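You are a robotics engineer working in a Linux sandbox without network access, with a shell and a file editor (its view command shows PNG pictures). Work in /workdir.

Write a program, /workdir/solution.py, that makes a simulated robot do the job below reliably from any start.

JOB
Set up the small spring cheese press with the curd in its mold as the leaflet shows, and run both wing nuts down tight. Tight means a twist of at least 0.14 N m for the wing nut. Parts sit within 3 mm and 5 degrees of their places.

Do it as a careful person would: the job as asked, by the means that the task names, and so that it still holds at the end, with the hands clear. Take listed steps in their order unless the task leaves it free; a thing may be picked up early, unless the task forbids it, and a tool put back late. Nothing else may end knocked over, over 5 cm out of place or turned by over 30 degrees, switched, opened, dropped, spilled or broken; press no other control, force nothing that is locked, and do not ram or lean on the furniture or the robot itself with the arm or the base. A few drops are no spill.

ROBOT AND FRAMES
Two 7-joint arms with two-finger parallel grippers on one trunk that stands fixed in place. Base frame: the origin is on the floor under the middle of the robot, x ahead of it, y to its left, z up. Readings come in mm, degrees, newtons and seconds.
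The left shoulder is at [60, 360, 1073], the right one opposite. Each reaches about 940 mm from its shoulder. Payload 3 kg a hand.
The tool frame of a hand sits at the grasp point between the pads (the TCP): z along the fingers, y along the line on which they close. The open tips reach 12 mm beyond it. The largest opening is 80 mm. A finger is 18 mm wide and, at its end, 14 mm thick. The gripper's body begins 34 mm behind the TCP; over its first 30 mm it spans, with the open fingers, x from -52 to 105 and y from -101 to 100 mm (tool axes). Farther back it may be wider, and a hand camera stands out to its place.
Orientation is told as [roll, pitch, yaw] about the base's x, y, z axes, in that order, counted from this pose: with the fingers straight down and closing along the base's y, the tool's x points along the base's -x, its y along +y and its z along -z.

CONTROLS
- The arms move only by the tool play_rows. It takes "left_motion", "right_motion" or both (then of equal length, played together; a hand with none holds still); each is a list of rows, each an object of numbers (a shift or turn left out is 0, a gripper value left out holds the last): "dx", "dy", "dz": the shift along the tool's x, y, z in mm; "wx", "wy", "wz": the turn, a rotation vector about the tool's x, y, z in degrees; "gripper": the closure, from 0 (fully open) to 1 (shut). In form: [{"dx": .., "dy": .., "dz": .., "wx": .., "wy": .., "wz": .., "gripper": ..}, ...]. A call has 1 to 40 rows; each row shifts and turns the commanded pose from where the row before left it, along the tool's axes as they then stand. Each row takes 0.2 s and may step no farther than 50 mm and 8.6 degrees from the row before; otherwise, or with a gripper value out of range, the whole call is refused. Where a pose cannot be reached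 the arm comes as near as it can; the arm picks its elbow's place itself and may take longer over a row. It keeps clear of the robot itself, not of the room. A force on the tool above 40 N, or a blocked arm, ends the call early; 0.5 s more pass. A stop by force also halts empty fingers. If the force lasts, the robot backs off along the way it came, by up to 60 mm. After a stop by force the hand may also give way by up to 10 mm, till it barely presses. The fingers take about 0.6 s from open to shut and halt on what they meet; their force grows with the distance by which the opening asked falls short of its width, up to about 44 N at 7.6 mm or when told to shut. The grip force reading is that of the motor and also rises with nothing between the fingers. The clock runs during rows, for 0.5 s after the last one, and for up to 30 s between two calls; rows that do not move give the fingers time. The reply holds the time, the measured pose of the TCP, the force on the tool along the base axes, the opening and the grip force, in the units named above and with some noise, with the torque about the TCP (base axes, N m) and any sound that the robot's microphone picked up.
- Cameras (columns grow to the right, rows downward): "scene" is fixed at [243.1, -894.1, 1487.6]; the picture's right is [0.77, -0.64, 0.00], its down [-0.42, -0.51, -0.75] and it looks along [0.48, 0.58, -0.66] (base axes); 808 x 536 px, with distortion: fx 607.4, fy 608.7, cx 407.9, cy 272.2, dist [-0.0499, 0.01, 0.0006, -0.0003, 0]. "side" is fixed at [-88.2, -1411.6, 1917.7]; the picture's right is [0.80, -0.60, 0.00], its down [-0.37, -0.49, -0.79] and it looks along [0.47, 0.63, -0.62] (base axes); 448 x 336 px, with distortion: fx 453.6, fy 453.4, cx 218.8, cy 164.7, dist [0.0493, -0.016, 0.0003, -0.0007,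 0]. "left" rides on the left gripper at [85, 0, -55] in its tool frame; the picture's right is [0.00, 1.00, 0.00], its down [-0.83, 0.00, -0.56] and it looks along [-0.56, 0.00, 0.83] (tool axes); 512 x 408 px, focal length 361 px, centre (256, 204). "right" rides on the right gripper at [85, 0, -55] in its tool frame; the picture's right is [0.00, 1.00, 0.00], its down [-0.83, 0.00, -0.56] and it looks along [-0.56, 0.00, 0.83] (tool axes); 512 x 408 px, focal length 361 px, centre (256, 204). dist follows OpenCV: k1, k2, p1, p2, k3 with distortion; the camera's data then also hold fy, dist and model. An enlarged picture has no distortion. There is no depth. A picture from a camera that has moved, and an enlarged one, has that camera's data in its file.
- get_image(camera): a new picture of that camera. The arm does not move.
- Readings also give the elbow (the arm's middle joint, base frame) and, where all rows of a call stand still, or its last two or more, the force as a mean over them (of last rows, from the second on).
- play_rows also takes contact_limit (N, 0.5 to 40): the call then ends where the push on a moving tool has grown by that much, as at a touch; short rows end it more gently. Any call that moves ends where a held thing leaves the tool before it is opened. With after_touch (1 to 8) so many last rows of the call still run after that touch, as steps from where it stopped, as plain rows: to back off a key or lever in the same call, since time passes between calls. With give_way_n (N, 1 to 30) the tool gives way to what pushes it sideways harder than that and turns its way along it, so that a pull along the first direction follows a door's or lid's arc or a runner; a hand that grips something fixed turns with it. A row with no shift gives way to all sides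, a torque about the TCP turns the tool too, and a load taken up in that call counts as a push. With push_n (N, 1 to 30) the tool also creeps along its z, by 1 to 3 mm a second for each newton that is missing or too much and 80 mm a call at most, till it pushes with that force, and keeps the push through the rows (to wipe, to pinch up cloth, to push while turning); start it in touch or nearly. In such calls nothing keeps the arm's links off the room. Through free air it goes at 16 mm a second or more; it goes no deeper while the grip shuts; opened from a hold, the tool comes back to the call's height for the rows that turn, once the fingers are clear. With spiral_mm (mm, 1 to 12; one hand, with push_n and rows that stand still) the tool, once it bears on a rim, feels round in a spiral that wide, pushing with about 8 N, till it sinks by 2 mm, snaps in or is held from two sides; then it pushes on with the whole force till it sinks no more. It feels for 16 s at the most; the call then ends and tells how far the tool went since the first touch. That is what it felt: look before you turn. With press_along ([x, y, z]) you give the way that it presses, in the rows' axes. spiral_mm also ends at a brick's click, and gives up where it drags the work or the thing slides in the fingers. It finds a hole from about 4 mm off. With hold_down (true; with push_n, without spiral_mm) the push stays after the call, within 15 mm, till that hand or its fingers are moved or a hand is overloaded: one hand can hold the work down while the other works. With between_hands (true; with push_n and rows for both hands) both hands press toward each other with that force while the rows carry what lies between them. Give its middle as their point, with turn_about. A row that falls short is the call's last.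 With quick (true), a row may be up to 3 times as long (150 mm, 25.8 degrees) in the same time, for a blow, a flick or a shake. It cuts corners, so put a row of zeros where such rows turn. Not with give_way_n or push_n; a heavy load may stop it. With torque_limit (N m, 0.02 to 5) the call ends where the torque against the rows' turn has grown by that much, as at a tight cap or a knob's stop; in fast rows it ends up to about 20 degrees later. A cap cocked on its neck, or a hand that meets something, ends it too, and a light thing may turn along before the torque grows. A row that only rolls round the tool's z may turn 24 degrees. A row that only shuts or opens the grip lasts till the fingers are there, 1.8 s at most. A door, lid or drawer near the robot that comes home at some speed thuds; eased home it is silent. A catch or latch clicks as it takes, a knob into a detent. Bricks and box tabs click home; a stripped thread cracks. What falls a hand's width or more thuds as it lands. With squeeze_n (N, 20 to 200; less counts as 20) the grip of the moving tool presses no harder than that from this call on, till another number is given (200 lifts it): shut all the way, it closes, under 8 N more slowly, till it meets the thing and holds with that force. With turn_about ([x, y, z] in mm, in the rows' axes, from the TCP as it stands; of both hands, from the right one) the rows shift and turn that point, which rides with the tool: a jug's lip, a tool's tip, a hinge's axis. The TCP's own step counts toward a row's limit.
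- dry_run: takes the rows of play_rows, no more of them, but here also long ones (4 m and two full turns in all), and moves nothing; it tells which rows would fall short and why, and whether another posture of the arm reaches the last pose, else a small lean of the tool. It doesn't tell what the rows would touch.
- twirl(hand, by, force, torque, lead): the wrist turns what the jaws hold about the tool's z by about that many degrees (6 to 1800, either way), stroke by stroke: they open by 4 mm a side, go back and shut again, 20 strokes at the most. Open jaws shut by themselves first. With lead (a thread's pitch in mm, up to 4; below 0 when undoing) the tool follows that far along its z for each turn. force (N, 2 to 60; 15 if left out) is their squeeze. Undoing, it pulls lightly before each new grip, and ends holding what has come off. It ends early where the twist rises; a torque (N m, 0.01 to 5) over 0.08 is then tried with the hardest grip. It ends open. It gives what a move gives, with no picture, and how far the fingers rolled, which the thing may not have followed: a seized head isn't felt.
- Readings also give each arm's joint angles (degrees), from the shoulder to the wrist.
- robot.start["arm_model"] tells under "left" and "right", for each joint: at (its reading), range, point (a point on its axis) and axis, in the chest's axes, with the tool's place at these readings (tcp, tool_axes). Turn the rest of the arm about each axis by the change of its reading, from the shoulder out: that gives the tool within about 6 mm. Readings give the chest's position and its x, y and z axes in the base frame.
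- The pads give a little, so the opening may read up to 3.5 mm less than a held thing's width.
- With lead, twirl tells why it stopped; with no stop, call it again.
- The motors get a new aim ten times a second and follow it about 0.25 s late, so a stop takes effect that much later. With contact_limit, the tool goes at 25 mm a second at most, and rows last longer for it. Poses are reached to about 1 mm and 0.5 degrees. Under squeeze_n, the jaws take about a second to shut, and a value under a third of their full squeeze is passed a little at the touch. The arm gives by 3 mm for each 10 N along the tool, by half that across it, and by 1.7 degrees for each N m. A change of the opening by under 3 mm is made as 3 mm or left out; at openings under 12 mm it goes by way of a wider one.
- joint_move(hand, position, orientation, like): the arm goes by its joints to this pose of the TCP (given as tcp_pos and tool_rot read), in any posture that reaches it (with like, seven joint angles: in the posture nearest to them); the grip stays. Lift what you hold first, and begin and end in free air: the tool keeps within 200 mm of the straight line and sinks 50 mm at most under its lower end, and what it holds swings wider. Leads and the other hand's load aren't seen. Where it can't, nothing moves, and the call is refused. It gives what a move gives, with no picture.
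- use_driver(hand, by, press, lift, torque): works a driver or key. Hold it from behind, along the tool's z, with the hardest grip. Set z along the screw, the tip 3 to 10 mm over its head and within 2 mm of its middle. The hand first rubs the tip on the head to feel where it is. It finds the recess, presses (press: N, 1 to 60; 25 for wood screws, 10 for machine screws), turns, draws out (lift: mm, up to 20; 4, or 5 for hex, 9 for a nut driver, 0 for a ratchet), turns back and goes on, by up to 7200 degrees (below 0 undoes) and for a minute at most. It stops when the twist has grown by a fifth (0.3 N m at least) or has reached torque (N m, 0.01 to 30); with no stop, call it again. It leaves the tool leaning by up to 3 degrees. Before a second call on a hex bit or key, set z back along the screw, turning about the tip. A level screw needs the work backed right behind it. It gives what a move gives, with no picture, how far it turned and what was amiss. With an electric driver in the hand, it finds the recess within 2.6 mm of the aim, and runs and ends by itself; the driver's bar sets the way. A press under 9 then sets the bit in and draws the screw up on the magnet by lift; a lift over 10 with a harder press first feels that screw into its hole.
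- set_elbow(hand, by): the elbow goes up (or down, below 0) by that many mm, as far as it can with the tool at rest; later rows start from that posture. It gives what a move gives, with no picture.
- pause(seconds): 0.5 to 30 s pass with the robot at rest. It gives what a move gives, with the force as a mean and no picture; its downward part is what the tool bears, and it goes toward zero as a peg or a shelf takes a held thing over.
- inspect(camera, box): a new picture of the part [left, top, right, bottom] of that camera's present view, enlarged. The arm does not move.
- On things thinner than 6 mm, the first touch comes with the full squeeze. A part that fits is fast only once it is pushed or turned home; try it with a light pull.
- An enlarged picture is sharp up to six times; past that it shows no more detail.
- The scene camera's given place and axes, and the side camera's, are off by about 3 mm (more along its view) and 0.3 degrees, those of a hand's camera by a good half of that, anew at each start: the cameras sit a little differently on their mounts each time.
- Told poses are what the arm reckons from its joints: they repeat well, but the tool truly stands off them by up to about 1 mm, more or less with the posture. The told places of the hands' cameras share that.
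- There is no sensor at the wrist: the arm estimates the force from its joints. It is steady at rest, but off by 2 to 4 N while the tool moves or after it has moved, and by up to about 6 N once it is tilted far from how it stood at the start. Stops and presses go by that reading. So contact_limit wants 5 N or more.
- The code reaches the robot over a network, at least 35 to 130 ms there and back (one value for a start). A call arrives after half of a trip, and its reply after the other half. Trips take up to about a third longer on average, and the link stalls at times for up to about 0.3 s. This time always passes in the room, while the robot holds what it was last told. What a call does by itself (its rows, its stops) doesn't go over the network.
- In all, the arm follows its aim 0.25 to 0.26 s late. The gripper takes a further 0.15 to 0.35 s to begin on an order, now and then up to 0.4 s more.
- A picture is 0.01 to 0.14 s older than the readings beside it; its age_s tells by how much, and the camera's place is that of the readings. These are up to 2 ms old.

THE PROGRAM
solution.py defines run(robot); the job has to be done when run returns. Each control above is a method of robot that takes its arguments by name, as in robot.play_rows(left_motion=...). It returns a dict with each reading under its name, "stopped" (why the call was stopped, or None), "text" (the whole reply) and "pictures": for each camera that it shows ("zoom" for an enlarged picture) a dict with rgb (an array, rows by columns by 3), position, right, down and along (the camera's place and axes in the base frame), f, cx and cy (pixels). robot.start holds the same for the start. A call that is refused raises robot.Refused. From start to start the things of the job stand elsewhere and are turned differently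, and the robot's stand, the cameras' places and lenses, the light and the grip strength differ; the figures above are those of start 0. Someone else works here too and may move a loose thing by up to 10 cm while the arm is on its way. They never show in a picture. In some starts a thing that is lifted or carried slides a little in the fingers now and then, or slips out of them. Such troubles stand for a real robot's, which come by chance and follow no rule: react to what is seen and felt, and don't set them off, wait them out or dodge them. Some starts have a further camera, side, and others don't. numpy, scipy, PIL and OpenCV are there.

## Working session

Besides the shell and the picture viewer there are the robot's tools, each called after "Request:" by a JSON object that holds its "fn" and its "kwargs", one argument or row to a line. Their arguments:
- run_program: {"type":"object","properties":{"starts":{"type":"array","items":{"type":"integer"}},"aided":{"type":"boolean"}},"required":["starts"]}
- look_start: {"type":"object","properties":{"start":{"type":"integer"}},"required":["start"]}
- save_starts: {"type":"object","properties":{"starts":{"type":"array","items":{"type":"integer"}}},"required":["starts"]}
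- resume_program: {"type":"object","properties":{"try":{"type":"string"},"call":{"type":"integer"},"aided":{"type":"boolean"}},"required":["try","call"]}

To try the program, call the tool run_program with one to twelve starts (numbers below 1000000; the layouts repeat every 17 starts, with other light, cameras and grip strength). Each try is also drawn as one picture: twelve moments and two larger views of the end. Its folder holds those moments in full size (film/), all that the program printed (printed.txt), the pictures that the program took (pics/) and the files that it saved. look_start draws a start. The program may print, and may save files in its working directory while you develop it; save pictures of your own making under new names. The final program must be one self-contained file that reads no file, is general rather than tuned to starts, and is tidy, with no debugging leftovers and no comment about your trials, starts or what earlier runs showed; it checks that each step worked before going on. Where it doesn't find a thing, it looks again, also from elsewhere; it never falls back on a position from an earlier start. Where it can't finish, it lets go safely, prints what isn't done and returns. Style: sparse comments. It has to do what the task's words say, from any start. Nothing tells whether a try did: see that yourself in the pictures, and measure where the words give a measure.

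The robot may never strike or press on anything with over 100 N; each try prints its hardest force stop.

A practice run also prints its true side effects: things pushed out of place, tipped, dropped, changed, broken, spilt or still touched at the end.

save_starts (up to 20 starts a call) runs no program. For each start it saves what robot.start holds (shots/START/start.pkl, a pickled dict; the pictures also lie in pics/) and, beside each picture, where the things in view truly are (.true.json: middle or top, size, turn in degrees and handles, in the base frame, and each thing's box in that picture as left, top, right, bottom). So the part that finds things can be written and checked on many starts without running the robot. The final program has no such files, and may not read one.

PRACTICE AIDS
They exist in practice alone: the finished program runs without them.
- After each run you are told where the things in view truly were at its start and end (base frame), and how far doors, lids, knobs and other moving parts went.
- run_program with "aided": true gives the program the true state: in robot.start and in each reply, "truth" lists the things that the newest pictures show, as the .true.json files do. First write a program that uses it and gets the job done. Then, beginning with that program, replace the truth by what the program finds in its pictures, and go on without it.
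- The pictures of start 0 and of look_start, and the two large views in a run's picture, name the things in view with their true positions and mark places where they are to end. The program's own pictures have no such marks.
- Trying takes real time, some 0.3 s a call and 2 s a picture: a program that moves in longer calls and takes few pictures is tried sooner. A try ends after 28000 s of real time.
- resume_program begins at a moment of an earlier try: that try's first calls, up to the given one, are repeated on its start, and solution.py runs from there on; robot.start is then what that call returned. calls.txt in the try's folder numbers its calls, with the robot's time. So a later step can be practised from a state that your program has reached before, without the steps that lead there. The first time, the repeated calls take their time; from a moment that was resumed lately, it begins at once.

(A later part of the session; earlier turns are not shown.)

```bash
cd /workdir; wc -l src/*.py; grep -v "elbow raised" runs/038_start66/log.txt | sed "s/ q \[.*//" | cut -c1-190 | tail -120
```

```text
   244 src/a_geom.py
    88 src/b_parts.py
   158 src/c_fit.py
   251 src/d_arm.py
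   302 src/e_find.py
   331 src/f_plan.py
   206 src/g_look.py
   294 src/h_work.py
   212 src/i_job.py
  2086 total
  111   have base [ 819. -199.  825.] l0 y-78
  111   have bar [ 756. -465.  777.] l2 y-90
  111   have dish [835. 187. 766.] l1 y0
  111   have mold [781.  46. 788.] l0 y-0
  111   have curd [ 840. -385.  779.] l1 y0
  111   have follower [ 923. -423.  763.] l1 y-0
  111   have pusher [ 819. -484.  774.] l1 y-0
  111   have cup [ 659. -382.  764.] l0 y0
  111   have cup [753. 198. 763.] l9 y-0
  111   have washer [689.  55. 768.] l3 y0
  111   have washer [ 686. -495.  769.] l3 y0
  111   have nut [ 631. -612.  754.] l90 y-65
  111   have nut [ 652. -124.  753.] l90 y-12
  111   have spring [753. 140. 771.] l0 y0
  111   have spring [ 616. -554.  754.] l90 y90
  113 CHECKPOINT look time 113.0 real 142
  113 == base
  113   haul from cost 5.0 ('[ 818.6 -198.6  745.4] y-78 l0.0', '[ 704.8 -184.7  745.4] y-28 l0.0', '1.0') 0.3s
  113   plan nut n147 right grasp 2.7 [ 652.3 -123.6  760.1] y-102 s26.2 open 52 -> stage 2.7 [689.3 -14.9 773.1] y75 s32.0 fall 0.0 lean 32 5.5s
  125   recognise #5 nut 0.66 [ 653.7 -114.9  754. ] y-11 l91.6 mid [ 651.7 -125.   753.7] moved [-0.4 -0.9  0.4]
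  125   plan nut n145 right grasp 1.5 [ 651.8 -124.5  760.2] y-101 s27.6 open 52 -> stage 2.7 [689.4 -14.7 772.9] y75 s32.0 fall 0.0 lean 32 4.9s
  130   confirm moved [ 0.02 -0.09  0.06]
  132     grip 52.5 r [ 651.7 -124.6  807.4] y-101 s27.6 err [-0.1 -0.1  0.2] F [-0.3, -0.2, 0.1] M 0.17 w 52.0 0.1
  136     STOP r [ 651.6 -125.5  760.3] y-101 s27.6 err [-0.2 -0.9  2.3] F [1.2, 0.7, 1.4] M 0.22 w 52.0 0.0
  136     lowered False 2.1 over the level F [1.2 0.7 1.4]
  138     grip 0.0 r [ 651.5 -125.6  760.4] y-101 s27.6 err [-0.3 -1.   0.3] F [0.9, 0.1, 1.4] M 0.18 w 38.0 19.9
  139     grip 0.0 r [ 651.5 -125.6  760.4] y-101 s27.6 err [-0.3 -1.   0.3] F [0.9, 0.2, 1.4] M 0.18 w 37.8 33.8
  140   feel #7 nut 0.70 shift [ 0.   -0.11 -0.26] turn [ 0.3 -0.5  0.2] w 37.8 34.0
  140   plan nut n1 right grasp 0.0 [ 652.  -125.5  785.1] y-101 s27.7 open 0 -> stage 2.6 [689.4 -14.1 773.6] y75 s32.0 fall 0.0 lean 31 0.9s
  154   feel #8 nut 0.72 shift [-0.09  0.14  0.04] turn [ 1.  -0.3 -0.1] w 37.8 33.7
  157     lowered True 1.1 over the level F [1.3 0.7 2.4]
  158     grip 46.8 r [689.2 -14.7 773.7] y75 s31.4 err [-0.3 -0.4 -0.6] F [0.8, 1.7, 1.5] M 0.11 w 46.8 0.1
  164   recognise #9 nut 0.64 [688.  -18.6 758.5] y165 l0.4 mid [688.  -18.7 768.8] moved [-2.8 -9.2 -2.2]
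  164   haul from cost 5.0 ('[ 818.6 -198.6  745.4] y-78 l0.0', '[ 704.8 -184.7  745.4] y-28 l0.0', '1.0') 0.4s
  164   plan base n41 right grasp 0.9 [ 802.4 -125.5  894.9] y72 s4.0 open 22 -> final 0.3 [ 639.  -149.2  894.9] y122 s4.0 fall 0.0 lean 0 0.0s
  172   recognise #10 base 0.63 [ 819.  -197.8  745.4] y-78 l0.0 mid [ 819.  -197.8  824.6] moved [ 0.5  0.8 -0. ]
  172   plan base n41 right grasp 0.6 [ 802.8 -124.8  894.9] y72 s4.0 open 22 -> final 0.2 [ 639.  -149.2  894.9] y122 s4.0 fall 0.0 lean 0 0.0s
  177     grip 22.0 r [ 802.8 -125.   947.9] y73 s4.0 err [ 0.1 -0.2 -0.9] F [1.5, -1.2, 0.1] M 0.12 w 22.5 0.0
  180     lowered True 0.1 over the level F [1.8 0.7 1.1]
  182     grip 0.0 r [ 802.3 -124.9  894.8] y73 s4.0 err [-0.4 -0.1 -1.2] F [1.1, 0.9, 0.9] M 0.29 w 7.6 35.2
  188     grip 16.6 r [ 638.5 -148.7  895.1] y122 s4.1 err [-0.1 -0.3 -0.9] F [2.4, -0.4, -1.4] M 0.21 w 16.6 0.0
  196   recognise #11 base 0.62 [ 704.  -186.6  745.4] y-30 l0.0 mid [ 704.  -186.6  824.6] moved [-0.2 -2.9 -0.2]
  196   haul from cost 1.0 False 0.0s
  197 CHECKPOINT base time 197.4 real 237
  197 == dish
  197   plan dish n63 left grasp 3.8 [788.6 179.1 779.1] y105 s43.5 open 16 -> final 3.5 [ 665.7 -158.9  786.4] y60 s44.0 fall 0.0 lean 0 2.0s
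  213   guide #12 rod 0.67 [ 638.8 -148.6  903.6] y-30 l0.2 moved [-0.22  0.51 -1.26] 
  227   guide #13 rod 0.68 [ 767.8 -223.9  903.5] y-30 l0.2 moved [-1.19  0.14 -1.34] 
  227   plan dish n63 left grasp 3.3 [792.1 167.2 779. ] y120 s43.7 open 16 -> final 3.4 [ 665.2 -158.4  785.1] y60 s44.0 fall 0.0 lean 0 1.4s
  243   recognise #14 dish 0.51 [835.  187.2 759. ] y-1 l1.9 mid [834.6 187.2 770. ] moved [-0.7  0.5  4.4]
  243   plan dish n64 left grasp 2.2 [787.5 180.  782.5] y104 s44.2 open 16 -> final 3.4 [ 665.2 -158.4  785.1] y60 s44.0 fall 0.0 lean 0 0.1s
  245   confirm moved [ 0.56 -0.29 -2.06]
  247     grip 16.0 l [788.2 179.9 829.7] y104 s43.9 err [ 0.8 -0.3  2.1] F [0.8, 0.4, -0.5] M -0.12 w 16.4 0.3
  253     lowered True 1.3 over the level F [-1.1 -0.3  4.5]
  254     grip 0.0 l [788.6 180.1 782.2] y104 s44.3 err [2.1 0.1 3.6] F [1.4, -0.6, 3.9] M -0.14 w 3.2 35.5
  255   feel #16 dish 0.60 shift [-2.29  0.23 -0.39] turn [ 1.2 -0.4  1.1] w 3.2 34.9
  255   plan dish n1 left grasp 0.0 [787.9 179.8 805.4] y104 s44.2 open 0 -> final 3.7 [ 664.8 -159.9  788.9] y60 s44.8 fall 0.0 lean 0 0.0s
  255   plan dish n1 left grasp 0.0 [787.9 179.8 805.4] y104 s44.2 open 0 -> final 3.7 [ 664.8 -159.9  788.9] y60 s44.8 fall 0.0 lean 0 0.0s
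  264   feel #17 dish 0.72 shift [-0.23  0.34 -1.22] turn [-0.4 -0.5 -0.4] w 2.7 34.7
  269     lowered True 0.1 over the level F [ 1.  -0.7 -1.1]
  271     grip 11.7 l [ 664.4 -161.   788. ] y60 s45.1 err [ 0.3 -0.2  0. ] F [1.0, -0.6, 0.0] M 0.13 w 11.7 0.1
  278   seatfit #18 dish 0.06 [ 703.3 -185.6  758.4] y-45 l0.2
  278   recognise #19 dish 0.12 [ 695.5 -176.4  764.3] y-45 l1.8 mid [ 695.3 -176.2  775.3] moved [-8.1  9.4  5.9]
  278   seated False dish [-0.02  0.67 -1.7 ] lean 0.2
  278 TROUBLE the dish is not where it was
  294   seatfit #20 dish 0.07 [ 703.4 -186.5  758.4] y-30 l1.3
  294   recognise #21 dish 0.10 [ 690.2 -191.8  764.9] y-30 l4.8 mid [ 689.4 -192.2  775.9] moved [-14.2  -5.9   6.5]
  294   seated False dish [ 0.06 -0.23 -1.68] lean 1.3
  294 SEARCH dish [ 703.31 -185.58  758.39]
  332   recognise #22 dish 0.08 [ 684.2 -378.   765.4] y-1 l4.7 mid [ 683.8 -378.8  776.4] moved [-0.5  0.5 20.2]
  340   recognise #23 dish 0.06 [706.6  22.4 765.5] y-122 l11.2 mid [705.5  24.3 776.3] moved [ 3.8  5.  11.5]
  346   recognise #24 dish 0.09 [762.6 -91.3 753.4] y-2 l6.5 mid [761.5 -91.7 764.3] moved [-3.4  1.2 11.4]
  353   recognise #25 dish 0.07 [ 688.3 -427.8  763.1] y1 l4.3 mid [ 688.4 -428.6  774. ] moved [-2.   3.  20.2]
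  410   recognise #26 dish 0.09 [774.8 -89.  754.3] y61 l9.4 mid [776.6 -89.4 765.2] moved [-2.7  1.3 10.6]
  417   recognise #27 dish 0.08 [ 685.5 -378.5  766.8] y0 l2.6 mid [ 685.6 -378.   777.8] moved [ 2.1  5.3 22.4]
  428   recognise #28 dish 0.07 [701.5 172.8 765.2] y1 l10.0 mid [700.2 174.1 776.1] moved [ 2.2  5.1 25.5]
  437   recognise #29 dish 0.10 [ 689.3 -550.1  766.2] y59 l7.5 mid [ 690.1 -551.3  777.1] moved [ 1.4  1.7 20.4]
  490   recognise #30 dish 0.06 [ 899.2 -638.9  757.3] y-0 l0.5 mid [ 899.1 -639.   768.3] moved [ 0.1 -0.2  0.2]
  496   recognise #31 dish 0.09 [ 682.4 -371.3  760.1] y0 l2.5 mid [ 682.8 -371.4  771.1] moved [ 0.5  7.  20.3]
  507   recognise #32 dish 0.08 [702.  170.8 764.5] y122 l7.1 mid [702.5 172.1 775.4] moved [ 4.8  1.4 19.3]
  517   recognise #33 dish 0.10 [ 689.6 -549.3  765.9] y59 l7.0 mid [ 690.3 -550.4  776.8] moved [ 2.2 -3.7 20.9]
  580   recognise #34 dish 0.08 [ 681.6 -371.4  761. ] y-0 l3.9 mid [ 682.  -370.8  772. ] moved [-1.3  5.5 18.4]
  594   recognise #35 dish 0.09 [ 832.3 -554.2  766.7] y-59 l3.5 mid [ 832.  -554.8  777.7] moved [ 0.1 -3.3 24. ]
  598   recognise #36 dish 0.08 [ 689.6 -552.2  766.5] y60 l5.5 mid [ 690.5 -552.6  777.5] moved [ 1.4 -0.1 22.1]
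  604   recognise #37 dish 0.08 [ 685.8 -428.1  761.7] y-0 l1.9 mid [ 686.2 -428.1  772.7] moved [ 0.  -0.1 16.9]
  604 Traceback (most recent call last):
  File "solution.py", line 2229, in flow
    log('==',n); f(w); checkpoint(w,n)
                 ~^^^
  File "solution.py", line 2223, in <lambda>
    STEPS=[('look',lambda w:w.look_round()),('base',lambda w:w.bring_base())]+[(k,lambda w,k=k:w.install(k)) for k in ('dish','mold','curd','follower','pusher','bar')]
                                                                                               ~~~~~~~~~^^^
  File "solution.py", line 1921, in install
    self.persist(step)
    ~~~~~~~~~~~~^^^^^^
  File "solution.py", line 1867, in persist
    self.recover(trouble, search)
    ~~~~~~~~~~~~^^^^^^^^^^^^^^^^^
  File "solution.py", line 2110, in <lambda>
    new=lambda *a,**k:f(old,*a,**k)
                      ~^^^^^^^^^^^^
  File "solution.py", line 2196, in _
    log('TROUBLE',trouble); return old(w,trouble,search)
                                   ~~~^^^^^^^^^^^^^^^^^^
  File "solution.py", line 1837, in recover
    self.find_again(trouble.thing)
    ~~~~~~~~~~~~~~~^^^^^^^^^^^^^^^
  File "solution.py", line 1850, in find_again
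    self.search(thing.kind, was[:3, 3])
    ~~~~~~~~~~~^^^^^^^^^^^^^^^^^^^^^^^^
  File "solution.py", line 2110, in <lambda>
    new=lambda *a,**k:f(old,*a,**k)
                      ~^^^^^^^^^^^^
  File "solution.py", line 2151, in _
    log('SEARCH',kind,near); return old(w,kind,near)
                                    ~~~^^^^^^^^^^^^^
  File "solution.py", line 1563, in search
    raise Stuck(f'no {kind} is to be found')
<run_path>.Stuck: no dish is to be found
```

```bash
cd /workdir; cat src/h_work.py
```

```text
# ---------------------------------------------------------------- handling the parts

# What leads each part into place; the heights over the table of its foot there and where it is first led;
# how far it may be let fall, and how far off centre and aslant it may look once it is seated.
Seat = collections.namedtuple('Seat', 'guide foot mouth fall play lean')
SEATS = {'dish': Seat('rods', RECESS, SLAB, 1.5, 2.8, 1.6), 'mold': Seat('dish', 20, 27, 2, 3, 3), 'curd': Seat('mold', 20, 80, 46, 5.5, 6),
         'follower': Seat('mold', 62, 80, 6, 3.5, 4.5), 'pusher': Seat('follower', 74, 94, 6, 3.5, 4.5),
         'bar': Seat('rods', 104, ROD_TOP, 8, 3, 3), 'cup': Seat('rod', 118, ROD_TOP, 25, 3, 6),
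         'spring': Seat('rod', 120, ROD_TOP, 6, 4, 8), 'washer': Seat('rod', 148, ROD_TOP, 5, 3, 8),
         'nut': Seat('rod', ROD_TOP - 2, ROD_TOP, 1, 3, 6)}
# The curd is only nipped by so much, which should give at least that force; the small parts are squeezed lightly.
CURD_NIP, CURD_FORCE, LIGHT_SQUEEZE, FULL_SQUEEZE = 5.2, 1.7, 20, 200
# Pinched by its wall, the dish looks farther from the camera than it ends up when it is let go.
DISH_SETBACK = np.array([1.6, 0, -0.8])
TRIES, PATIENCE = 9, 4500


class Handler(Looker):
    """Picks things up and puts them down."""

    deadline = PATIENCE

    def carrier(self):
        return next((arm for arm in self.arms if arm.held), None)

    def feel(self, arm):
        """Finds how the held thing sits between the pads."""
        thing = arm.held
        if arm.width < max(arm.held_width - 5, 1) or arm.squeeze < 0.3:
            raise Trouble(f'the {thing.kind} has left the hand')
        near = apply(arm.load, thing.shape.middle) if thing.shape.radius < 45 else np.array([0, 0, 10.0])
        view = arm.view(apply(arm.tool, near), min(1.15 * thing.shape.radius + 8, 70), past_load=False)
        squash = np.diag([1, arm.squash, 1, 1])
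        axes, T = arm.tool[:3, :3], arm.tool @ squash @ arm.load
        starts = [shifted(rotated(T, turn(axes[:, 1], pitch), arm.tool[:3, 3]), axes @ (x, 0, z))
                  for pitch, x, z in itertools.product((0, -15, 15), (0, -4, 4), (0, -4, 4, 9))]
        fits = [Fit(thing.shape, start, [view], (2, 0.4, 2, 3, 6, 3), axes=axes) for start in starts]
        marks = np.array([apply(T, thing.shape.middle), apply(arm.tool, [0, 0, 5])])

        def merit(fit):
            middle, pinch = apply(fit.pose @ np.linalg.inv(T), marks) - marks
            return fit.gain - 0.15 * (max(middle[2] - 2, 0) ** 2 + max(length(pinch[:2]) - 1.5, 0) ** 2)
        stayed = fits[0].refine(1.0, 0.6, 0.4, 0.25)
        slid = best_fit(fits[1:], (2.0, 1.2, 0.7, 0.4, 0.25), merit)
        fit = slid if merit(slid) > 1.15 * merit(stayed) + 0.2 else stayed
        if fit.score < FAINT:
            raise Trouble(f'the {thing.kind} does not show in the hand')
        load = np.linalg.inv(arm.tool @ squash) @ fit.pose
        arm.load = pose(load[:3, 3] + (thing.kind == 'dish') * DISH_SETBACK, Rotation.from_matrix(load[:3, :3]).as_matrix())

    def shove(self, thing, doubt):
        push = Planner(self.scene, self.arms, thing, None, doubt).shove()
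        if not push:
            raise Trouble(f'no hand can take the {thing.kind} where it lies')
        arm, start, stop, end = push
        self.travel(arm, raised(start, 45))
        arm.grip(0)
        arm.settle(raised(start, 20))
        if arm.lower(start[2, 3]):
            arm.follow(arm.track([shifted(arm.aim, (stop - start)[:3, 3])], 4), contact_limit=10)
            thing.pose = shifted(thing.pose, end - thing.middle)
        arm.move(raised(shifted(arm.aim, 3 * unit((start - stop)[:3, 3])), 45))
        arm.grip(FULLY_OPEN)

    def size_up(self, thing, goal, doubt):
        """Looks at a thing from where the hand will come, until the way to take it is settled."""
        grasp = Planner(self.scene, self.arms, thing, goal(), doubt).plan()[0]
        for looks in range(6):
            views = self.examine(thing, grasp.arm, grasp.tool[:3, :3]) if grasp else self.examine(thing)
            self.recognise(thing, views)
            before, grasp = grasp, Planner(self.scene, self.arms, thing, goal(), doubt).plan()[0]
            if not grasp:
                self.shove(thing, doubt)
            elif before and grasp.arm is before.arm and (looks or apart(grasp.tool, before.tool) < 20):
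                return grasp, views
        raise Trouble(f'no hand can take the {thing.kind} where it lies')

    def close_on(self, thing, grasp):
        """Shuts the jaws and tells whether they have the thing; the curd holds badly where it has been dented."""
        arm = grasp.arm
        if thing.kind != 'curd':
            arm.grip(0, squeeze_n=LIGHT_SQUEEZE if thing.shape.radius < 25 else FULL_SQUEEZE)
            if thing.kind == 'nut' and abs(arm.width - grasp.width) < 3:
                arm.grip(0, squeeze_n=FULL_SQUEEZE)
            arm.squash = 1.0
            return -min(4.5, grasp.width / 2) < arm.width - grasp.width < 2.5
        arm.grip(grasp.width - CURD_NIP - min(len(thing.dents), 2), squeeze_n=FULL_SQUEEZE)
        arm.rest(1.0)
        arm.squash = min((arm.width + 1) / grasp.width, 1.0)
        if arm.squeeze < CURD_FORCE:
            thing.dents.append(arm.tool[:3, 1])
        return arm.squeeze >= CURD_FORCE or len(thing.dents) > 2

    def take(self, thing, goal, doubt):
        grasp, views = self.size_up(thing, goal, doubt)
        arm, seen = grasp.arm, grasp.tool @ grasp.load
        thing.pose = seen
        clear = np.clip(apply(seen, thing.shape.corners)[:, 2].max() - grasp.tool[2, 3] + 20, 12, 45)
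        self.travel(arm, raised(grasp.tool, clear + 25))
        if thing.kind != 'base':
            self.confirm(thing, views + [self.picture(arm, thing)])
        tool = shifted(grasp.tool, thing.middle - apply(seen, thing.shape.middle))
        arm.grip(grasp.opening)
        arm.settle(raised(tool, clear))
        (arm.touch_down if grasp.flat else arm.lower)(tool[2, 3])
        if arm.tool[2, 3] > tool[2, 3] + min(2.5 + 2 * doubt, 5):
            raise Trouble(f'the fingers met something on the way to the {thing.kind}')
        if not self.close_on(thing, grasp):
            arm.grip(grasp.opening)
            raise Trouble(f'the jaws did not close on the {thing.kind} as they should')
        arm.held, arm.load, arm.held_width, arm.source = thing, inverse(arm.tool) @ thing.pose, arm.width, tool
        arm.load[1, 3] -= (inverse(arm.tool) @ tool)[1, 3]
        arm.misses = 0
        return arm

    def pick_up(self, thing, goal, doubt):
        arm = self.take(thing, goal, doubt)
        arm.move(raised(arm.aim, 25))
        self.feel(arm)

    def confirm(self, thing, views):
        """Refines a pose with a last picture that must still show the thing there."""
        fit = Fit(thing.shape, thing.pose, views, (3, 3, 3, 4, 4, 4)).refine(0.7, 0.4, 0.25)
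        if Fit(thing.shape, fit.pose, views[-1:], (1, 1, 0.5, 1, 1, 1)).refine(0.4, 0.25).score < 0.5 * fit.score:
            raise Lost(thing)
        thing.pose = fit.pose

    def line_up(self, arm, goal, doubt):
        """Holds a thing just over the place where it is to be let go; if there is none, where it came from."""
        for _ in range(3):
            release = Planner(self.scene, self.arms, arm.held, goal, doubt).let_go(arm) or Release(0, arm.source, 0.5, False)
            place, rise = release.tool @ arm.load, goal.rise if release.final else 20
            self.travel(arm, raised(release.tool, rise))
            self.feel(arm)
            tool = place @ inverse(arm.load)
            if apart(tool, release.tool) < 4 and length((tool - release.tool)[:3, 3]) < 3:
                arm.settle(raised(tool, rise - 8))
                return release._replace(tool=tool)
        raise Trouble(f'the {arm.held.kind} keeps sliding in the fingers')

    def let_go(self, arm, rest=None):
        thing = arm.held
        thing.pose = arm.tool @ arm.load if rest is None else rest
        arm.held = None
        arm.grip(min(arm.width + 9, FULLY_OPEN))
        arm.move(raised(arm.aim, np.clip(apply(thing.pose, thing.shape.corners)[:, 2].max() - arm.tool[2, 3] + 30, 25, 70)))
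        arm.grip(FULLY_OPEN)
        return thing

    def find_guide(self, arm, guide, axes):
        """Looks at the part that leads the next one, and moves what is known of the press to match."""
        views = self.examine(guide, arm, axes)
        starts = [shifted(guide.pose, (x, y, 0)) for x, y in itertools.product((0, -5, 5), repeat=2)]
        fit = best_fit([Fit(guide.shape, T, views, (4, 4, 1.5, 0.5, 0.5, 2)) for T in starts], (2.0, 1.2, 0.7, 0.4, 0.25))
        if fit.score < SEEN:
            raise Lost(self.scene.base)
        return (fit.pose - guide.pose)[:3, 3]

    def find_seat(self, arm, kind, rod, release):
        """Measures where a part is to go, with the hand turned as it will be there, so that its errors cancel."""
        if not (release and release.final) or (arm.sighted is not None and apart(arm.sighted, release.tool) < 28):
            return
        self.forget_seat()
        scene, guide, axes = self.scene, SEATS[kind].guide, release.tool[:3, :3]
        if guide == 'rods':
            tips = np.array([scene.rod(i).pose[:3, 3] for i in (0, 1)])
            found = tips + [self.find_guide(arm, scene.rod(i), axes) for i in (0, 1)]
            if abs(length(found[1] - found[0]) - length(tips[1] - tips[0])) > 3.5:
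                raise Lost(scene.base)
            turned = turn(UP, bearing(found[1] - found[0]) - bearing(tips[1] - tips[0]))
            scene.move_press(shifted(rotated(pose(), turned, tips.mean(0)), (found - tips).mean(0)))
        else:
            scene.move_press(pose(self.find_guide(arm, scene.rod(rod) if guide == 'rod' else scene.all(guide)[0], axes)))
        arm.sighted = release.tool

    def forget_seat(self):
        for arm in self.arms:
            arm.sighted = None

    def seat(self, kind, rod):
        """The pose in which a part belongs on the press as it stands now."""
        base, seat = self.scene.base.pose, SEATS[kind]
        if seat.guide in STOCK:
            over = self.scene.all(seat.guide)[0].pose[:2, 3]
        else:
            over = (base if rod is None else self.scene.rod(rod).pose)[:2, 3]
        return pose(np.r_[over, base[2, 3] + seat.foot], turn(UP, bearing(base[:3, 0])))

    def seat_goal(self, kind, rod):
        seat = SEATS[kind]
        poses = spun(self.seat(kind, rod), (0, 180) if kind == 'bar' else ALL_ROUND)
        return Goal(poses, np.zeros(len(poses)), seat.fall, seat.mouth - seat.foot + 12)

    def is_seated(self, thing, rod):
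        miss = apply(thing.pose, thing.shape.height * UP) - apply(self.seat(thing.kind, rod), thing.shape.height * UP)
        return length(miss[:2]) < SEATS[thing.kind].play and abs(miss[2]) < (4.5 if thing.kind in ('curd', 'spring') else 3) and lean(thing.pose) < SEATS[thing.kind].lean

    def check_seat(self, thing, rod, arm=None):
        """Looks whether a part sits right; one that slides down a rod may have caught anywhere on the way."""
        views, seat = self.examine(thing, arm, arm and arm.aim[:3, :3]), SEATS[thing.kind]
        heights = np.r_[-1.7, 0, 1.7, np.arange(4.5, ROD_TOP - seat.foot if seat.mouth == ROD_TOP else 0, 2.5)]
        starts = [shifted(thing.pose, by) for by in itertools.product((0, -1.7, 1.7), (0, -1.7, 1.7), heights)]
        shaded = thing.kind == 'curd'
        thing.pose, score = identify(thing.kind, starts, views, 0.7, shaded=shaded)
        if score < (FAINT if shaded else SURE) or not self.is_seated(thing, rod):
            self.recognise(thing, views)
        if not self.is_seated(thing, rod):
            raise Trouble(f'the {thing.kind} does not sit right')
        thing.placed = True
        if SEATS[thing.kind].guide == 'rod':
            thing.pose = self.seat(thing.kind, rod)

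    def thread_down(self, arm, level):
        """Lowers a part along the rods; where it catches on a ledge or a rim, it is tried a little to each side."""
        line = arm.aim
        for side in (0, 120, 240, 60, 180, 300):
            if arm.lower(level) or arm.tool[2, 3] < level + 3:
                return
            arm.move(shifted(line, 1.4 * heading(side) + (arm.aim[2, 3] + 3 - line[2, 3]) * UP))
        arm.lower(level)

    def insert(self, arm, release, rod):
        kind, seat = arm.held.kind, SEATS[arm.held.kind]
        bottom, mouth = release.tool[2, 3] + np.array([release.fall, seat.mouth - seat.foot])
        if mouth - 4 <= bottom or arm.lower(mouth - 4, 8):
            (self.thread_down if seat.mouth == ROD_TOP else Arm.lower)(arm, bottom)
        if arm.tool[2, 3] > max(bottom + 2.5, mouth - 5):
            arm.misses += 1
            raise Trouble(f'the {kind} does not go in')
        self.check_seat(self.let_go(arm, release.tool @ arm.load), rod, arm)

    def set_down(self, arm, release):
        arm.lower(release.tool[2, 3] + release.fall)
        thing = self.let_go(arm)
        self.recognise(thing, self.examine(thing, arm, arm.aim[:3, :3]))

    def recover(self, trouble, search):
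        print(f'trying again: {trouble}')
        for arm in self.arms:
            arm.rest(1.0)
            if arm.held:
                try:
                    self.feel(arm)
                except Trouble:
                    lost = arm.held
                    lost.pose = arm.tool @ arm.load
                    lost.pose[2, 3] = self.scene.floors(lost.middle, 0)[0]
                    arm.held, trouble = None, Lost(lost)
                    arm.grip(arm.held_width + 9)
            if self.scene and self.headroom(arm, arm.aim, 5) < 15:
                arm.move(raised(arm.aim, 20 - self.headroom(arm, arm.aim, 0).clip(-70, 0)))
            if not arm.held:
                arm.grip(FULLY_OPEN)
        if search and isinstance(trouble, Lost):
            self.find_again(trouble.thing)

    def find_again(self, thing):
        scene, was, rod = self.scene, thing.pose, self.scene.nearest_rod(thing)
        if thing.kind in SEATS and not scene.placed(thing.kind, rod) and length((self.seat(thing.kind, rod) - was)[:2, 3]) < 20:
            try:
                thing.pose = self.seat(thing.kind, rod)
                return self.check_seat(thing, rod)
            except Lost:
                pass
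        known = scene.things
        scene.things = [t for t in known if t is not thing and not (t.placed and thing.kind == 'base')]
        try:
            self.search(thing.kind, was[:3, 3])
        except Trouble:
            scene.things = known
            raise Lost(thing)
        if thing.kind == 'base':
            found = min(spun(scene.base.pose, (0, 180)), key=lambda T: apart(T, was))
            scene.things = known
            scene.move_press(found @ inverse(was))

    def persist(self, step, search=True):
        """Repeats a step, told how much has gone wrong so far, until it reports that it is done."""
        failures, trouble = 0, None
        while failures < TRIES:
            if max(arm.time for arm in self.arms) > self.deadline:
                raise Stuck('it takes too long')
            try:
                if trouble:
                    self.recover(trouble, search)
                trouble = None
                if step(0.6 * failures):
                    return
                failures += 0.25
            except Trouble as error:
                failures, trouble = failures + 1, error
        raise Stuck(trouble or 'there is no headway')
```

```bash
cd /workdir; python3 dev/show.py runs/038_start66 17 18 20; cat dev/show.py | head -40
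```

```text
# show.py run_dir n1 n2 ... : overlays of dumped views -> /tmp/show.png
import sys; sys.path.insert(0,'/workdir/dev')
from lib import *
run=sys.argv[1]; ims=[]; raw='raw' in sys.argv
for n in [a for a in sys.argv[2:] if a.isdigit()]:
    f=glob.glob(f'{run}/d/{int(n):03d}_*.pkl')[0]; d=load(f)
    for v in d['views']:
        im=overlay(v,[] if raw else [(SHAPES[d['kind']],d['pose'])])
        cv2.putText(im,'%s %s %.2f'%(n,f.split('/')[-1][4:-4],d['score']),(4,16),0,0.55,(0,0,255),2); ims.append(cv2.resize(im,(448,357),interpolation=cv2.INTER_AREA))
c=min(4,len(ims))
while len(ims)%c: ims.append(np.zeros_like(ims[0]))
cv2.imwrite('/tmp/show.png',np.vstack([np.hstack(ims[i:i+c]) for i in range(0,len(ims),c)]))
```

```bash
cd /workdir; cat src/c_fit.py src/g_look.py
```

```text
# ---------------------------------------------------------------- edge fitting

# How much larger or smaller than its shape a thing may look.
SWELL = 0.02


class Sight:
    """What a camera can see; covers are the shapes in its way, each with a pose and a margin."""

    def __init__(self, camera, f, centre, size, covers):
        self.camera, self.f, self.centre, self.size = camera, f, np.array(centre, float), np.array(size)
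        self.eye = camera[:3, 3]
        self.covers = list(covers)

    def shift(self, by):
        self.camera = shifted(self.camera, by)
        self.eye = self.camera[:3, 3]

    def depth(self, points):
        return (points - self.eye) @ self.camera[:3, 2]

    def project(self, points):
        q = (points - self.eye) @ self.camera[:3, :3]
        return self.centre + self.f * q[..., :2] / np.maximum(q[..., 2:], 1.0)

    def inside(self, pixels, border=2):
        return ((pixels >= border) & (pixels <= self.size - 1 - border)).all(-1)

    def on_level(self, pixels, z):
        q = (np.asarray(pixels, float) - self.centre) / self.f
        rays = np.concatenate([q, np.ones_like(q[..., :1])], -1) @ self.camera[:3, :3].T
        return self.eye + rays * (z - self.eye[2]) / rays[..., 2:]

    def covered(self, points, extra=0.0):
        hidden = np.zeros(len(points), bool)
        for shape, T, margin in self.covers:
            back = inverse(T)
            hidden |= shape.hides(apply(back, points), apply(back, self.eye), margin + extra)
        return hidden

    def sees(self, point):
        return bool(self.inside(self.project(point), 12)) and not self.covered(point[None], 4.0)[0]

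    def outline(self, shape, T):
        """Edge points of a shape in the room and in the picture, with their normals there."""
        points, tangents = shape.edges(apply(inverse(T), self.eye))
        points, tangents = apply(T, points), tangents @ T[:3, :3].T
        pixels = self.project(points)
        keep = np.flatnonzero(self.inside(pixels) & ~self.covered(points))
        cells = np.round(pixels[keep] * self.depth(apply(T, shape.middle)) / self.f) @ (1, 1e4)
        keep = keep[np.unique(cells, return_index=True)[1]]
        points, pixels = points[keep], pixels[keep]
        along = unit(self.project(points + 0.1 * tangents[keep]) - pixels)
        return points, pixels, np.c_[-along[:, 1], along[:, 0]]


class View(Sight):
    def __init__(self, rgb, camera, f, centre, covers=()):
        super().__init__(camera, f, centre, rgb.shape[1::-1], covers)
        self.rgb = rgb
        mix = np.float32([[0.35, 0.5, 0.15], [1.6, -1.6, 0], [0.4, 0.4, -0.8]])
        self.tones = np.log(rgb.astype(np.float32) + 14.0) @ mix.T
        self.tones -= np.median(self.tones[::4, ::4].reshape(-1, 3), axis=0)

    @functools.lru_cache(12)
    def slope(self, level):
        """Colour gradients at a blur of so many half octaves, in units of a just clear edge."""
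        blur = 2 ** (level / 2)
        smooth = cv2.GaussianBlur(self.tones, (0, 0), blur)
        gx, gy = (cv2.Sobel(smooth, cv2.CV_32F, dx, 1 - dx, scale=blur / 3.2) for dx in (1, 0))
        usual = np.median(np.sqrt((gx[::4, ::4] ** 2 + gy[::4, ::4] ** 2).sum(-1)))
        clear = np.float32(0.03 + 1.5 * usual)
        return gx / clear, gy / clear


def sample(image, pixels):
    pixels = pixels.astype(np.float32)
    return cv2.remap(image, pixels[..., 0], pixels[..., 1], cv2.INTER_LINEAR, borderMode=cv2.BORDER_REPLICATE)


def nearby_edges(view, pixels, normals, scale, reach):
    """Offsets in mm and strengths of the picture's edges across each model point."""
    steps = np.linspace(-reach, reach, 31)
    line = pixels[:, None] + normals[:, None] * (steps * scale[:, None])[..., None]
    blur = max(max(0.12, reach / 9) * np.median(scale), 1.0)
    gx, gy = (sample(g, line) for g in view.slope(int(round(2 * np.log2(blur)))))
    nx, ny = normals[:, 0, None, None], normals[:, 1, None, None]
    across = np.linalg.norm(gx * nx + gy * ny, axis=-1)
    along = np.linalg.norm(gy * nx - gx * ny, axis=-1)
    left, mid, right = across[:, :-2], across[:, 1:-1], across[:, 2:]
    peak = (mid >= left) & (mid > right)
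    offsets = steps[1:-1] + np.where(peak, (right - left) / (2 * (2 * mid - left - right) + 1e-9), 0) * reach / 15
    power = mid ** 2
    return offsets, peak * power / (power + 1.0 + 6.0 * along[:, 1:-1] ** 2)


class Fit:
    """Draws a shape's edges onto those of the pictures; score runs from 0 to 1.

    loose says how far the pose may shift along and turn about the axes, slack how far off each camera may stand.
    """

    def __init__(self, shape, start, views, loose, slack=0.4, axes=np.eye(3)):
        self.shape, self.pose, self.views, self.axes = shape, start, views, axes
        self.spread = np.r_[loose[:3], np.radians(loose[3:]), SWELL, np.full(2 * len(views), slack if len(views) > 1 else 1e-3)]
        self.moved = np.zeros(len(self.spread))
        self.score = self.gain = 0.0

    def refine(self, *scales):
        for sigma in scales:
            self.step(sigma)
        return self

    def step(self, sigma):
        middle = apply(self.pose, self.shape.middle)
        terms = []
        for i, view in enumerate(self.views):
            points, pixels, normals = view.outline(self.shape, self.pose)
            if len(points) < 8:
                continue
            scale = view.f / view.depth(points)
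            way = np.c_[normals, -((pixels - view.centre) * normals).sum(1) / view.f] @ view.camera[:3, :3].T
            own, spokes = slice(7 + 2 * i, 9 + 2 * i), (pixels - view.project(middle)) / scale[:, None]
            J = np.zeros((len(points), len(self.moved)))
            J[:, :3], J[:, 3:6], J[:, own] = way @ self.axes, np.cross(points - middle, way) @ self.axes, normals
            J[:, 6] = dot(spokes, normals)
            expected = pixels + (self.moved[own] + self.moved[6] * spokes) * scale[:, None]
            terms.append((J, *nearby_edges(view, expected, normals, scale, 3.5 * sigma)))
        if not terms:
            self.score = self.gain = 0.0
            return
        J, offsets, strengths = (np.vstack(t) for t in zip(*terms))
        every = np.arange(len(J))
        step = np.zeros(len(self.moved))

        def votes(width):
            return strengths * np.exp(-0.5 * ((offsets - (J @ step)[:, None]) / width) ** 2)

        for width in np.array([1.3, 1.1, 1.0, 0.9, 0.8, 0.7]) * sigma:
            vote = votes(width)
            best = vote.argmax(1)
            weight = vote[every, best] / (1.5 * sigma) ** 2
            step = np.linalg.solve((J.T * weight) @ J + np.diag(self.spread ** -2),
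                                   J.T @ (weight * offsets[every, best]) - self.moved / self.spread ** 2)
        self.moved += step
        turned = Rotation.from_rotvec(self.axes @ step[3:6]).as_matrix()
        self.pose = shifted(rotated(self.pose, turned, middle), self.axes @ step[:3])
        self.score = float(votes(sigma).max(1).mean())
        self.gain = (self.score - 0.2) * len(J) ** 0.5 - 0.1 * ((self.moved / self.spread) ** 2).sum()


def best_fit(fits, scales, merit=lambda fit: fit.gain):
    """Refines many fits, keeping the better ones from scale to scale."""
    for sigma in scales:
        fits = sorted((fit.refine(sigma) for fit in fits), key=merit, reverse=True)[:max(4, len(fits) // 3)]
    return fits[0]


# ---------------------------------------------------------------- moving and looking

PARKING = {'left': (450, 450, 1080), 'right': (450, -450, 1080)}
SURVEY = {'left': (-30, 110, 250), 'right': (-170, -320, -470, -620)}
SURVEY_ROWS, SURVEY_HEIGHT = (670, 850), 1100
SURE, SEEN, FAINT = 0.33, 0.25, 0.19
CARRYING_HEIGHT, UNSEEN_HEIGHT = 16, 28


class Lost(Trouble):
    """A thing is not where it was."""

    def __init__(self, thing):
        super().__init__(f'the {thing.kind} is not where it was')
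        self.thing = thing


class Looker:
    """Moves the two hands over the table, one at a time, and keeps track of the things on it."""

    def __init__(self, robot):
        self.scene = None
        self.arms = [Arm(robot, side) for side in ('left', 'right')]

    def park(self, arm):
        if length(arm.aim[:3, 3] - PARKING[arm.side]) > 10:
            self.go(arm, pose(PARKING[arm.side], tool_axes(0)))

    def travel(self, arm, goal):
        for other in self.arms:
            if other is not arm:
                self.park(other)
        self.go(arm, goal)

    def headroom(self, arm, tools, margin):
        """How far the hand could sink; small things that have not been found may stand anywhere."""
        terrain = self.scene.terrain(without=[arm.held])
        room = terrain.headroom(arm, tools, [arm.width], margin) - UNSEEN_HEIGHT * bool(self.scene.missing())
        if arm.held:
            room = np.minimum(room, terrain.gap(apply_all(tools @ arm.load, arm.held.shape.skin(8)), margin + 2))
        return room

    def over(self, arm, goals):
        """A way through the goals that rises over whatever stands between them; a load is kept low all the way."""
        if not self.scene:
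            return goals
        line = np.array(arm.track(goals, 12, 5))
        heights, room = line[:, 2, 3], self.headroom(arm, line, 10)
        if arm.held and len(line) > 12 and not self.scene.missing():
            steps = np.arange(len(line))
            needed = np.r_[heights[0], (heights - room + CARRYING_HEIGHT)[1:-1], heights[-1]]
            profile = (needed - 14 * np.maximum(np.abs(steps[:, None] - steps) - 2, 0)).max(1)
            return list(raised(line, profile - heights)[np.r_[steps[:-1:4], -1]]) + goals[-1:]
        if room.min() > 12:
            return goals
        level = (heights - room).max() + 18
        return [raised(T, max(level - T[2, 3], 0)) for T in [arm.aim] + goals] + goals[-1:]

    def exposure(self, arm, goals):
        """Grows with the length of a way, the height of the load on it and its nearness to the table's edge."""
        tools = np.array(arm.track(self.over(arm, goals), 25))
        loads = (tools @ arm.load)[:, :3, 3]
        return (loads[:, 2] - self.scene.table + 30 + 6 * np.maximum(50 - self.scene.inland(loads), 0) + 30 * arm.strain(tools)).sum()

    def go(self, arm, goal):
        easy = pose(np.r_[arm.shoulder[:2] + 620 * unit((goal[:3, 3] - arm.shoulder)[:2]), goal[2, 3] + 60], tool_axes(twist(goal)))
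        routes = [[goal], [easy, goal], [pose(PARKING[arm.side], tool_axes(0)), goal]]
        if arm.held and length((goal - arm.aim)[:2, 3]) > 130:
            detours = [[shifted(goal, 130 * heading(side)), goal] for side in range(0, 360, 30)]
            routes = sorted([[goal]] + detours, key=lambda goals: self.exposure(arm, goals))[:2] + routes
        for goals in routes:
            way = self.over(arm, goals)
            if np.isfinite(arm.strain(np.array(arm.track(way, 40, 15)[3:-1] or way))).all() and arm.reaches(way):
                break
        else:
            way = self.over(arm, [goal])
            if not arm.reaches(way):
                arm.raise_elbow()
                raise Trouble('the arm finds no way there')
        arm.move(*way)
        arm.raise_elbow()

    def survey(self, near=None, shift=(0, 0)):
        """Plumb views of the whole table, or of the part near a point."""
        views = []
        for arm in self.arms:
            ys, (front, back) = SURVEY[arm.side], SURVEY_ROWS
            eyes = np.array([(front, y, SURVEY_HEIGHT) for y in ys] + [(back, y, SURVEY_HEIGHT) for y in ys[::-1]]) + np.r_[shift, 0]
            marks = []
            for eye in (e for e in eyes if near is None or length((e - near)[:2]) < 230):
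                tools = np.array([pose(eye - R @ CAMERA[:3, 3], R) for R in (tool_axes(yaw, PLUMB_TILT) for yaw in ALL_ROUND)])
                self.travel(arm, tools[(3 * arm.strain(tools) + np.abs(arm.posture(tools)[2] - arm.posture(arm.tool)[2]) / 180).argmin()])
                if not self.scene and len(marks) < 6:
                    marks += [arm.view(apply(arm.tool, [9, side * 48, 2]), 20) for side in (-1, 1)]
                views.append((arm, arm.view(), arm.mount))
            if marks:
                arm.calibrate(marks)
        for arm, view, mount in views:
            view.shift(view.camera[:3, :3] @ CAMERA[:3, :3].T @ (arm.mount - mount))
        return Mosaic([view for _, view, _ in views])

    def vantages(self, arm, thing, turns, covers):
        """The cost and the two tool poses, alike in their turn, that show a thing best from either side."""
        spots = np.array([(u * d, v * d, d) for d in np.add((100, 135, 185, 255), 1.2 * thing.shape.radius)
                          for u in (-0.36, -0.2, 0, 0.2, 0.36) for v in (-0.3, -0.1, 0.1)])
        tools = np.array([shifted(pose(thing.middle, R), -apply(CAMERA, spots) @ R.T) for R in turns])
        costs = arm.strain(tools) + spots[:, 2] / 130 + np.abs(spots[:, 1] / spots[:, 2] + 0.1)
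        ok = np.isfinite(costs)
        costs[ok] += np.where(self.headroom(arm, tools[ok], 8) < 10, np.inf, 0)
        rays = spots[:, :2] / spots[:, 2:]
        parallax = np.linalg.norm(rays[:, None] - rays, axis=-1)
        pairing = 18 * np.maximum(0.3 - parallax, 0) - 3 * parallax
        turning = apart(tools[:, 0], arm.tool) / 150
        best = np.inf, []
        for i in np.argsort((costs[:, None] + costs[..., None] + pairing).min((1, 2)) + turning)[:3]:
            for j in np.flatnonzero(np.isfinite(costs[i])):
                sight = arm.sight(tools[i, j], covers)
                whole = thing.shape.edges(apply(inverse(thing.pose), sight.eye))[0]
                costs[i, j] += 5 * (1 - len(sight.outline(thing.shape, thing.pose)[0]) / len(whole)) ** 1.5
            totals = costs[i, :, None] + costs[i] + pairing + turning[i]
            if totals.min() < best[0]:
                pair = tools[i, list(np.unravel_index(totals.argmin(), totals.shape))]
                best = totals.min(), sorted(pair, key=lambda T: length((T - arm.tool)[:3, 3]))
        return best

    def picture(self, arm, thing):
        return arm.view(thing.middle, 1.15 * thing.shape.radius + 12, self.scene.covers(thing.middle, [thing, arm.held]))

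    def examine(self, thing, arm=None, axes=None):
        """Two close pictures of a thing, by the given arm and with its tool's axes as given if that can be."""
        covers = self.scene.covers(thing.middle, [thing] + [a.held for a in self.arms])
        cost, tools = (np.inf, []) if axes is None else self.vantages(arm, thing, [axes], covers)
        if cost > 8:
            turns = [tool_axes(yaw, tilt) for yaw in ALL_ROUND[::2] for tilt in (15, PLUMB_TILT)]
            for other in [arm] if arm else self.arms:
                found = self.vantages(other, thing, turns, covers)
                extra = 2 + length((thing.middle - other.tool[:3, 3])[:2]) / 300
                if found[0] + extra < cost:
                    cost, tools, arm = found[0] + extra, found[1], other
        if not tools:
            raise Trouble(f'no hand can look at the {thing.kind}')
        views = []
        for tool in tools:
            self.travel(arm, tool)
            views.append(self.picture(arm, thing))
        return views

    def recognise(self, thing, views):
        """Finds in close pictures how a loose thing rests."""
        kind, middle = thing.kind, thing.middle
        guesses = [thing.pose]
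        if kind == 'base':
            rod = apply(thing.pose, [*RODS[0], 0])
            guesses = [rotated(self.scene.on_table(thing.pose), turn(UP, yaw), rod) for yaw in (0, -6, 6, -12, 12)]
        starts = [shifted(T, (x, y, 0)) for T in guesses for x, y in itertools.product((0, -7, 7), repeat=2)]
        floors = [-np.inf]
        if kind in LEANS:
            point = colour_middle(kind, middle, views) if kind in COLOURS else middle
            floors = np.unique(self.scene.floors(point, 0.6 * thing.shape.radius))
            starts += resting_poses(kind, point, floors)
        T, score = identify(kind, starts, views, floor=floors[0])
        if score < (FAINT if kind == 'spring' else SEEN):
            raise Lost(thing)
        if kind == 'base':
            self.scene.move_press(T @ inverse(thing.pose))
        thing.pose = T

    def take_stock(self, mosaic, kind):
        """Adds the things of a kind that show in a survey, and tells whether all are known now."""
        missing = STOCK[kind] - len(self.scene.all(kind))
        for T, score in self.scene.candidates(kind, mosaic, missing + 3):
            thing = Thing(kind, T)
            if missing and not any(t.claims(kind, thing.middle) for t in self.scene.things):
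                self.scene.things.append(thing)
                try:
                    if score < SURE or kind in HARD_TO_SEE:
                        self.recognise(thing, self.examine(thing))
                    missing -= 1
                except Trouble:
                    self.scene.things.remove(thing)
        return not missing

    def search(self, kind, near=None):
        for where in ([{'near': near}] if near is not None else []) + [{}, {'shift': (-60, 70)}, {'shift': (25, -70)}]:
            if self.take_stock(self.survey(**where), kind):
                return
        raise Stuck(f'no {kind} is to be found')

    def look_round(self):
        self.scene = None
        mosaic = self.survey()
        self.scene = Scene(mosaic)
        for kind in STOCK:
            self.take_stock(mosaic, kind)
            if kind == 'mold board' and self.scene.things:
                self.scene.table = float(np.mean([t.pose[2, 3] for t in self.scene.things]))
        if self.scene.missing():
            mosaic = self.survey(shift=(-60, 70))
            for kind in self.scene.missing():
                self.take_stock(mosaic, kind)
        if not self.scene.all('base'):
            self.search('base')
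        self.scene.level()
        return True
```

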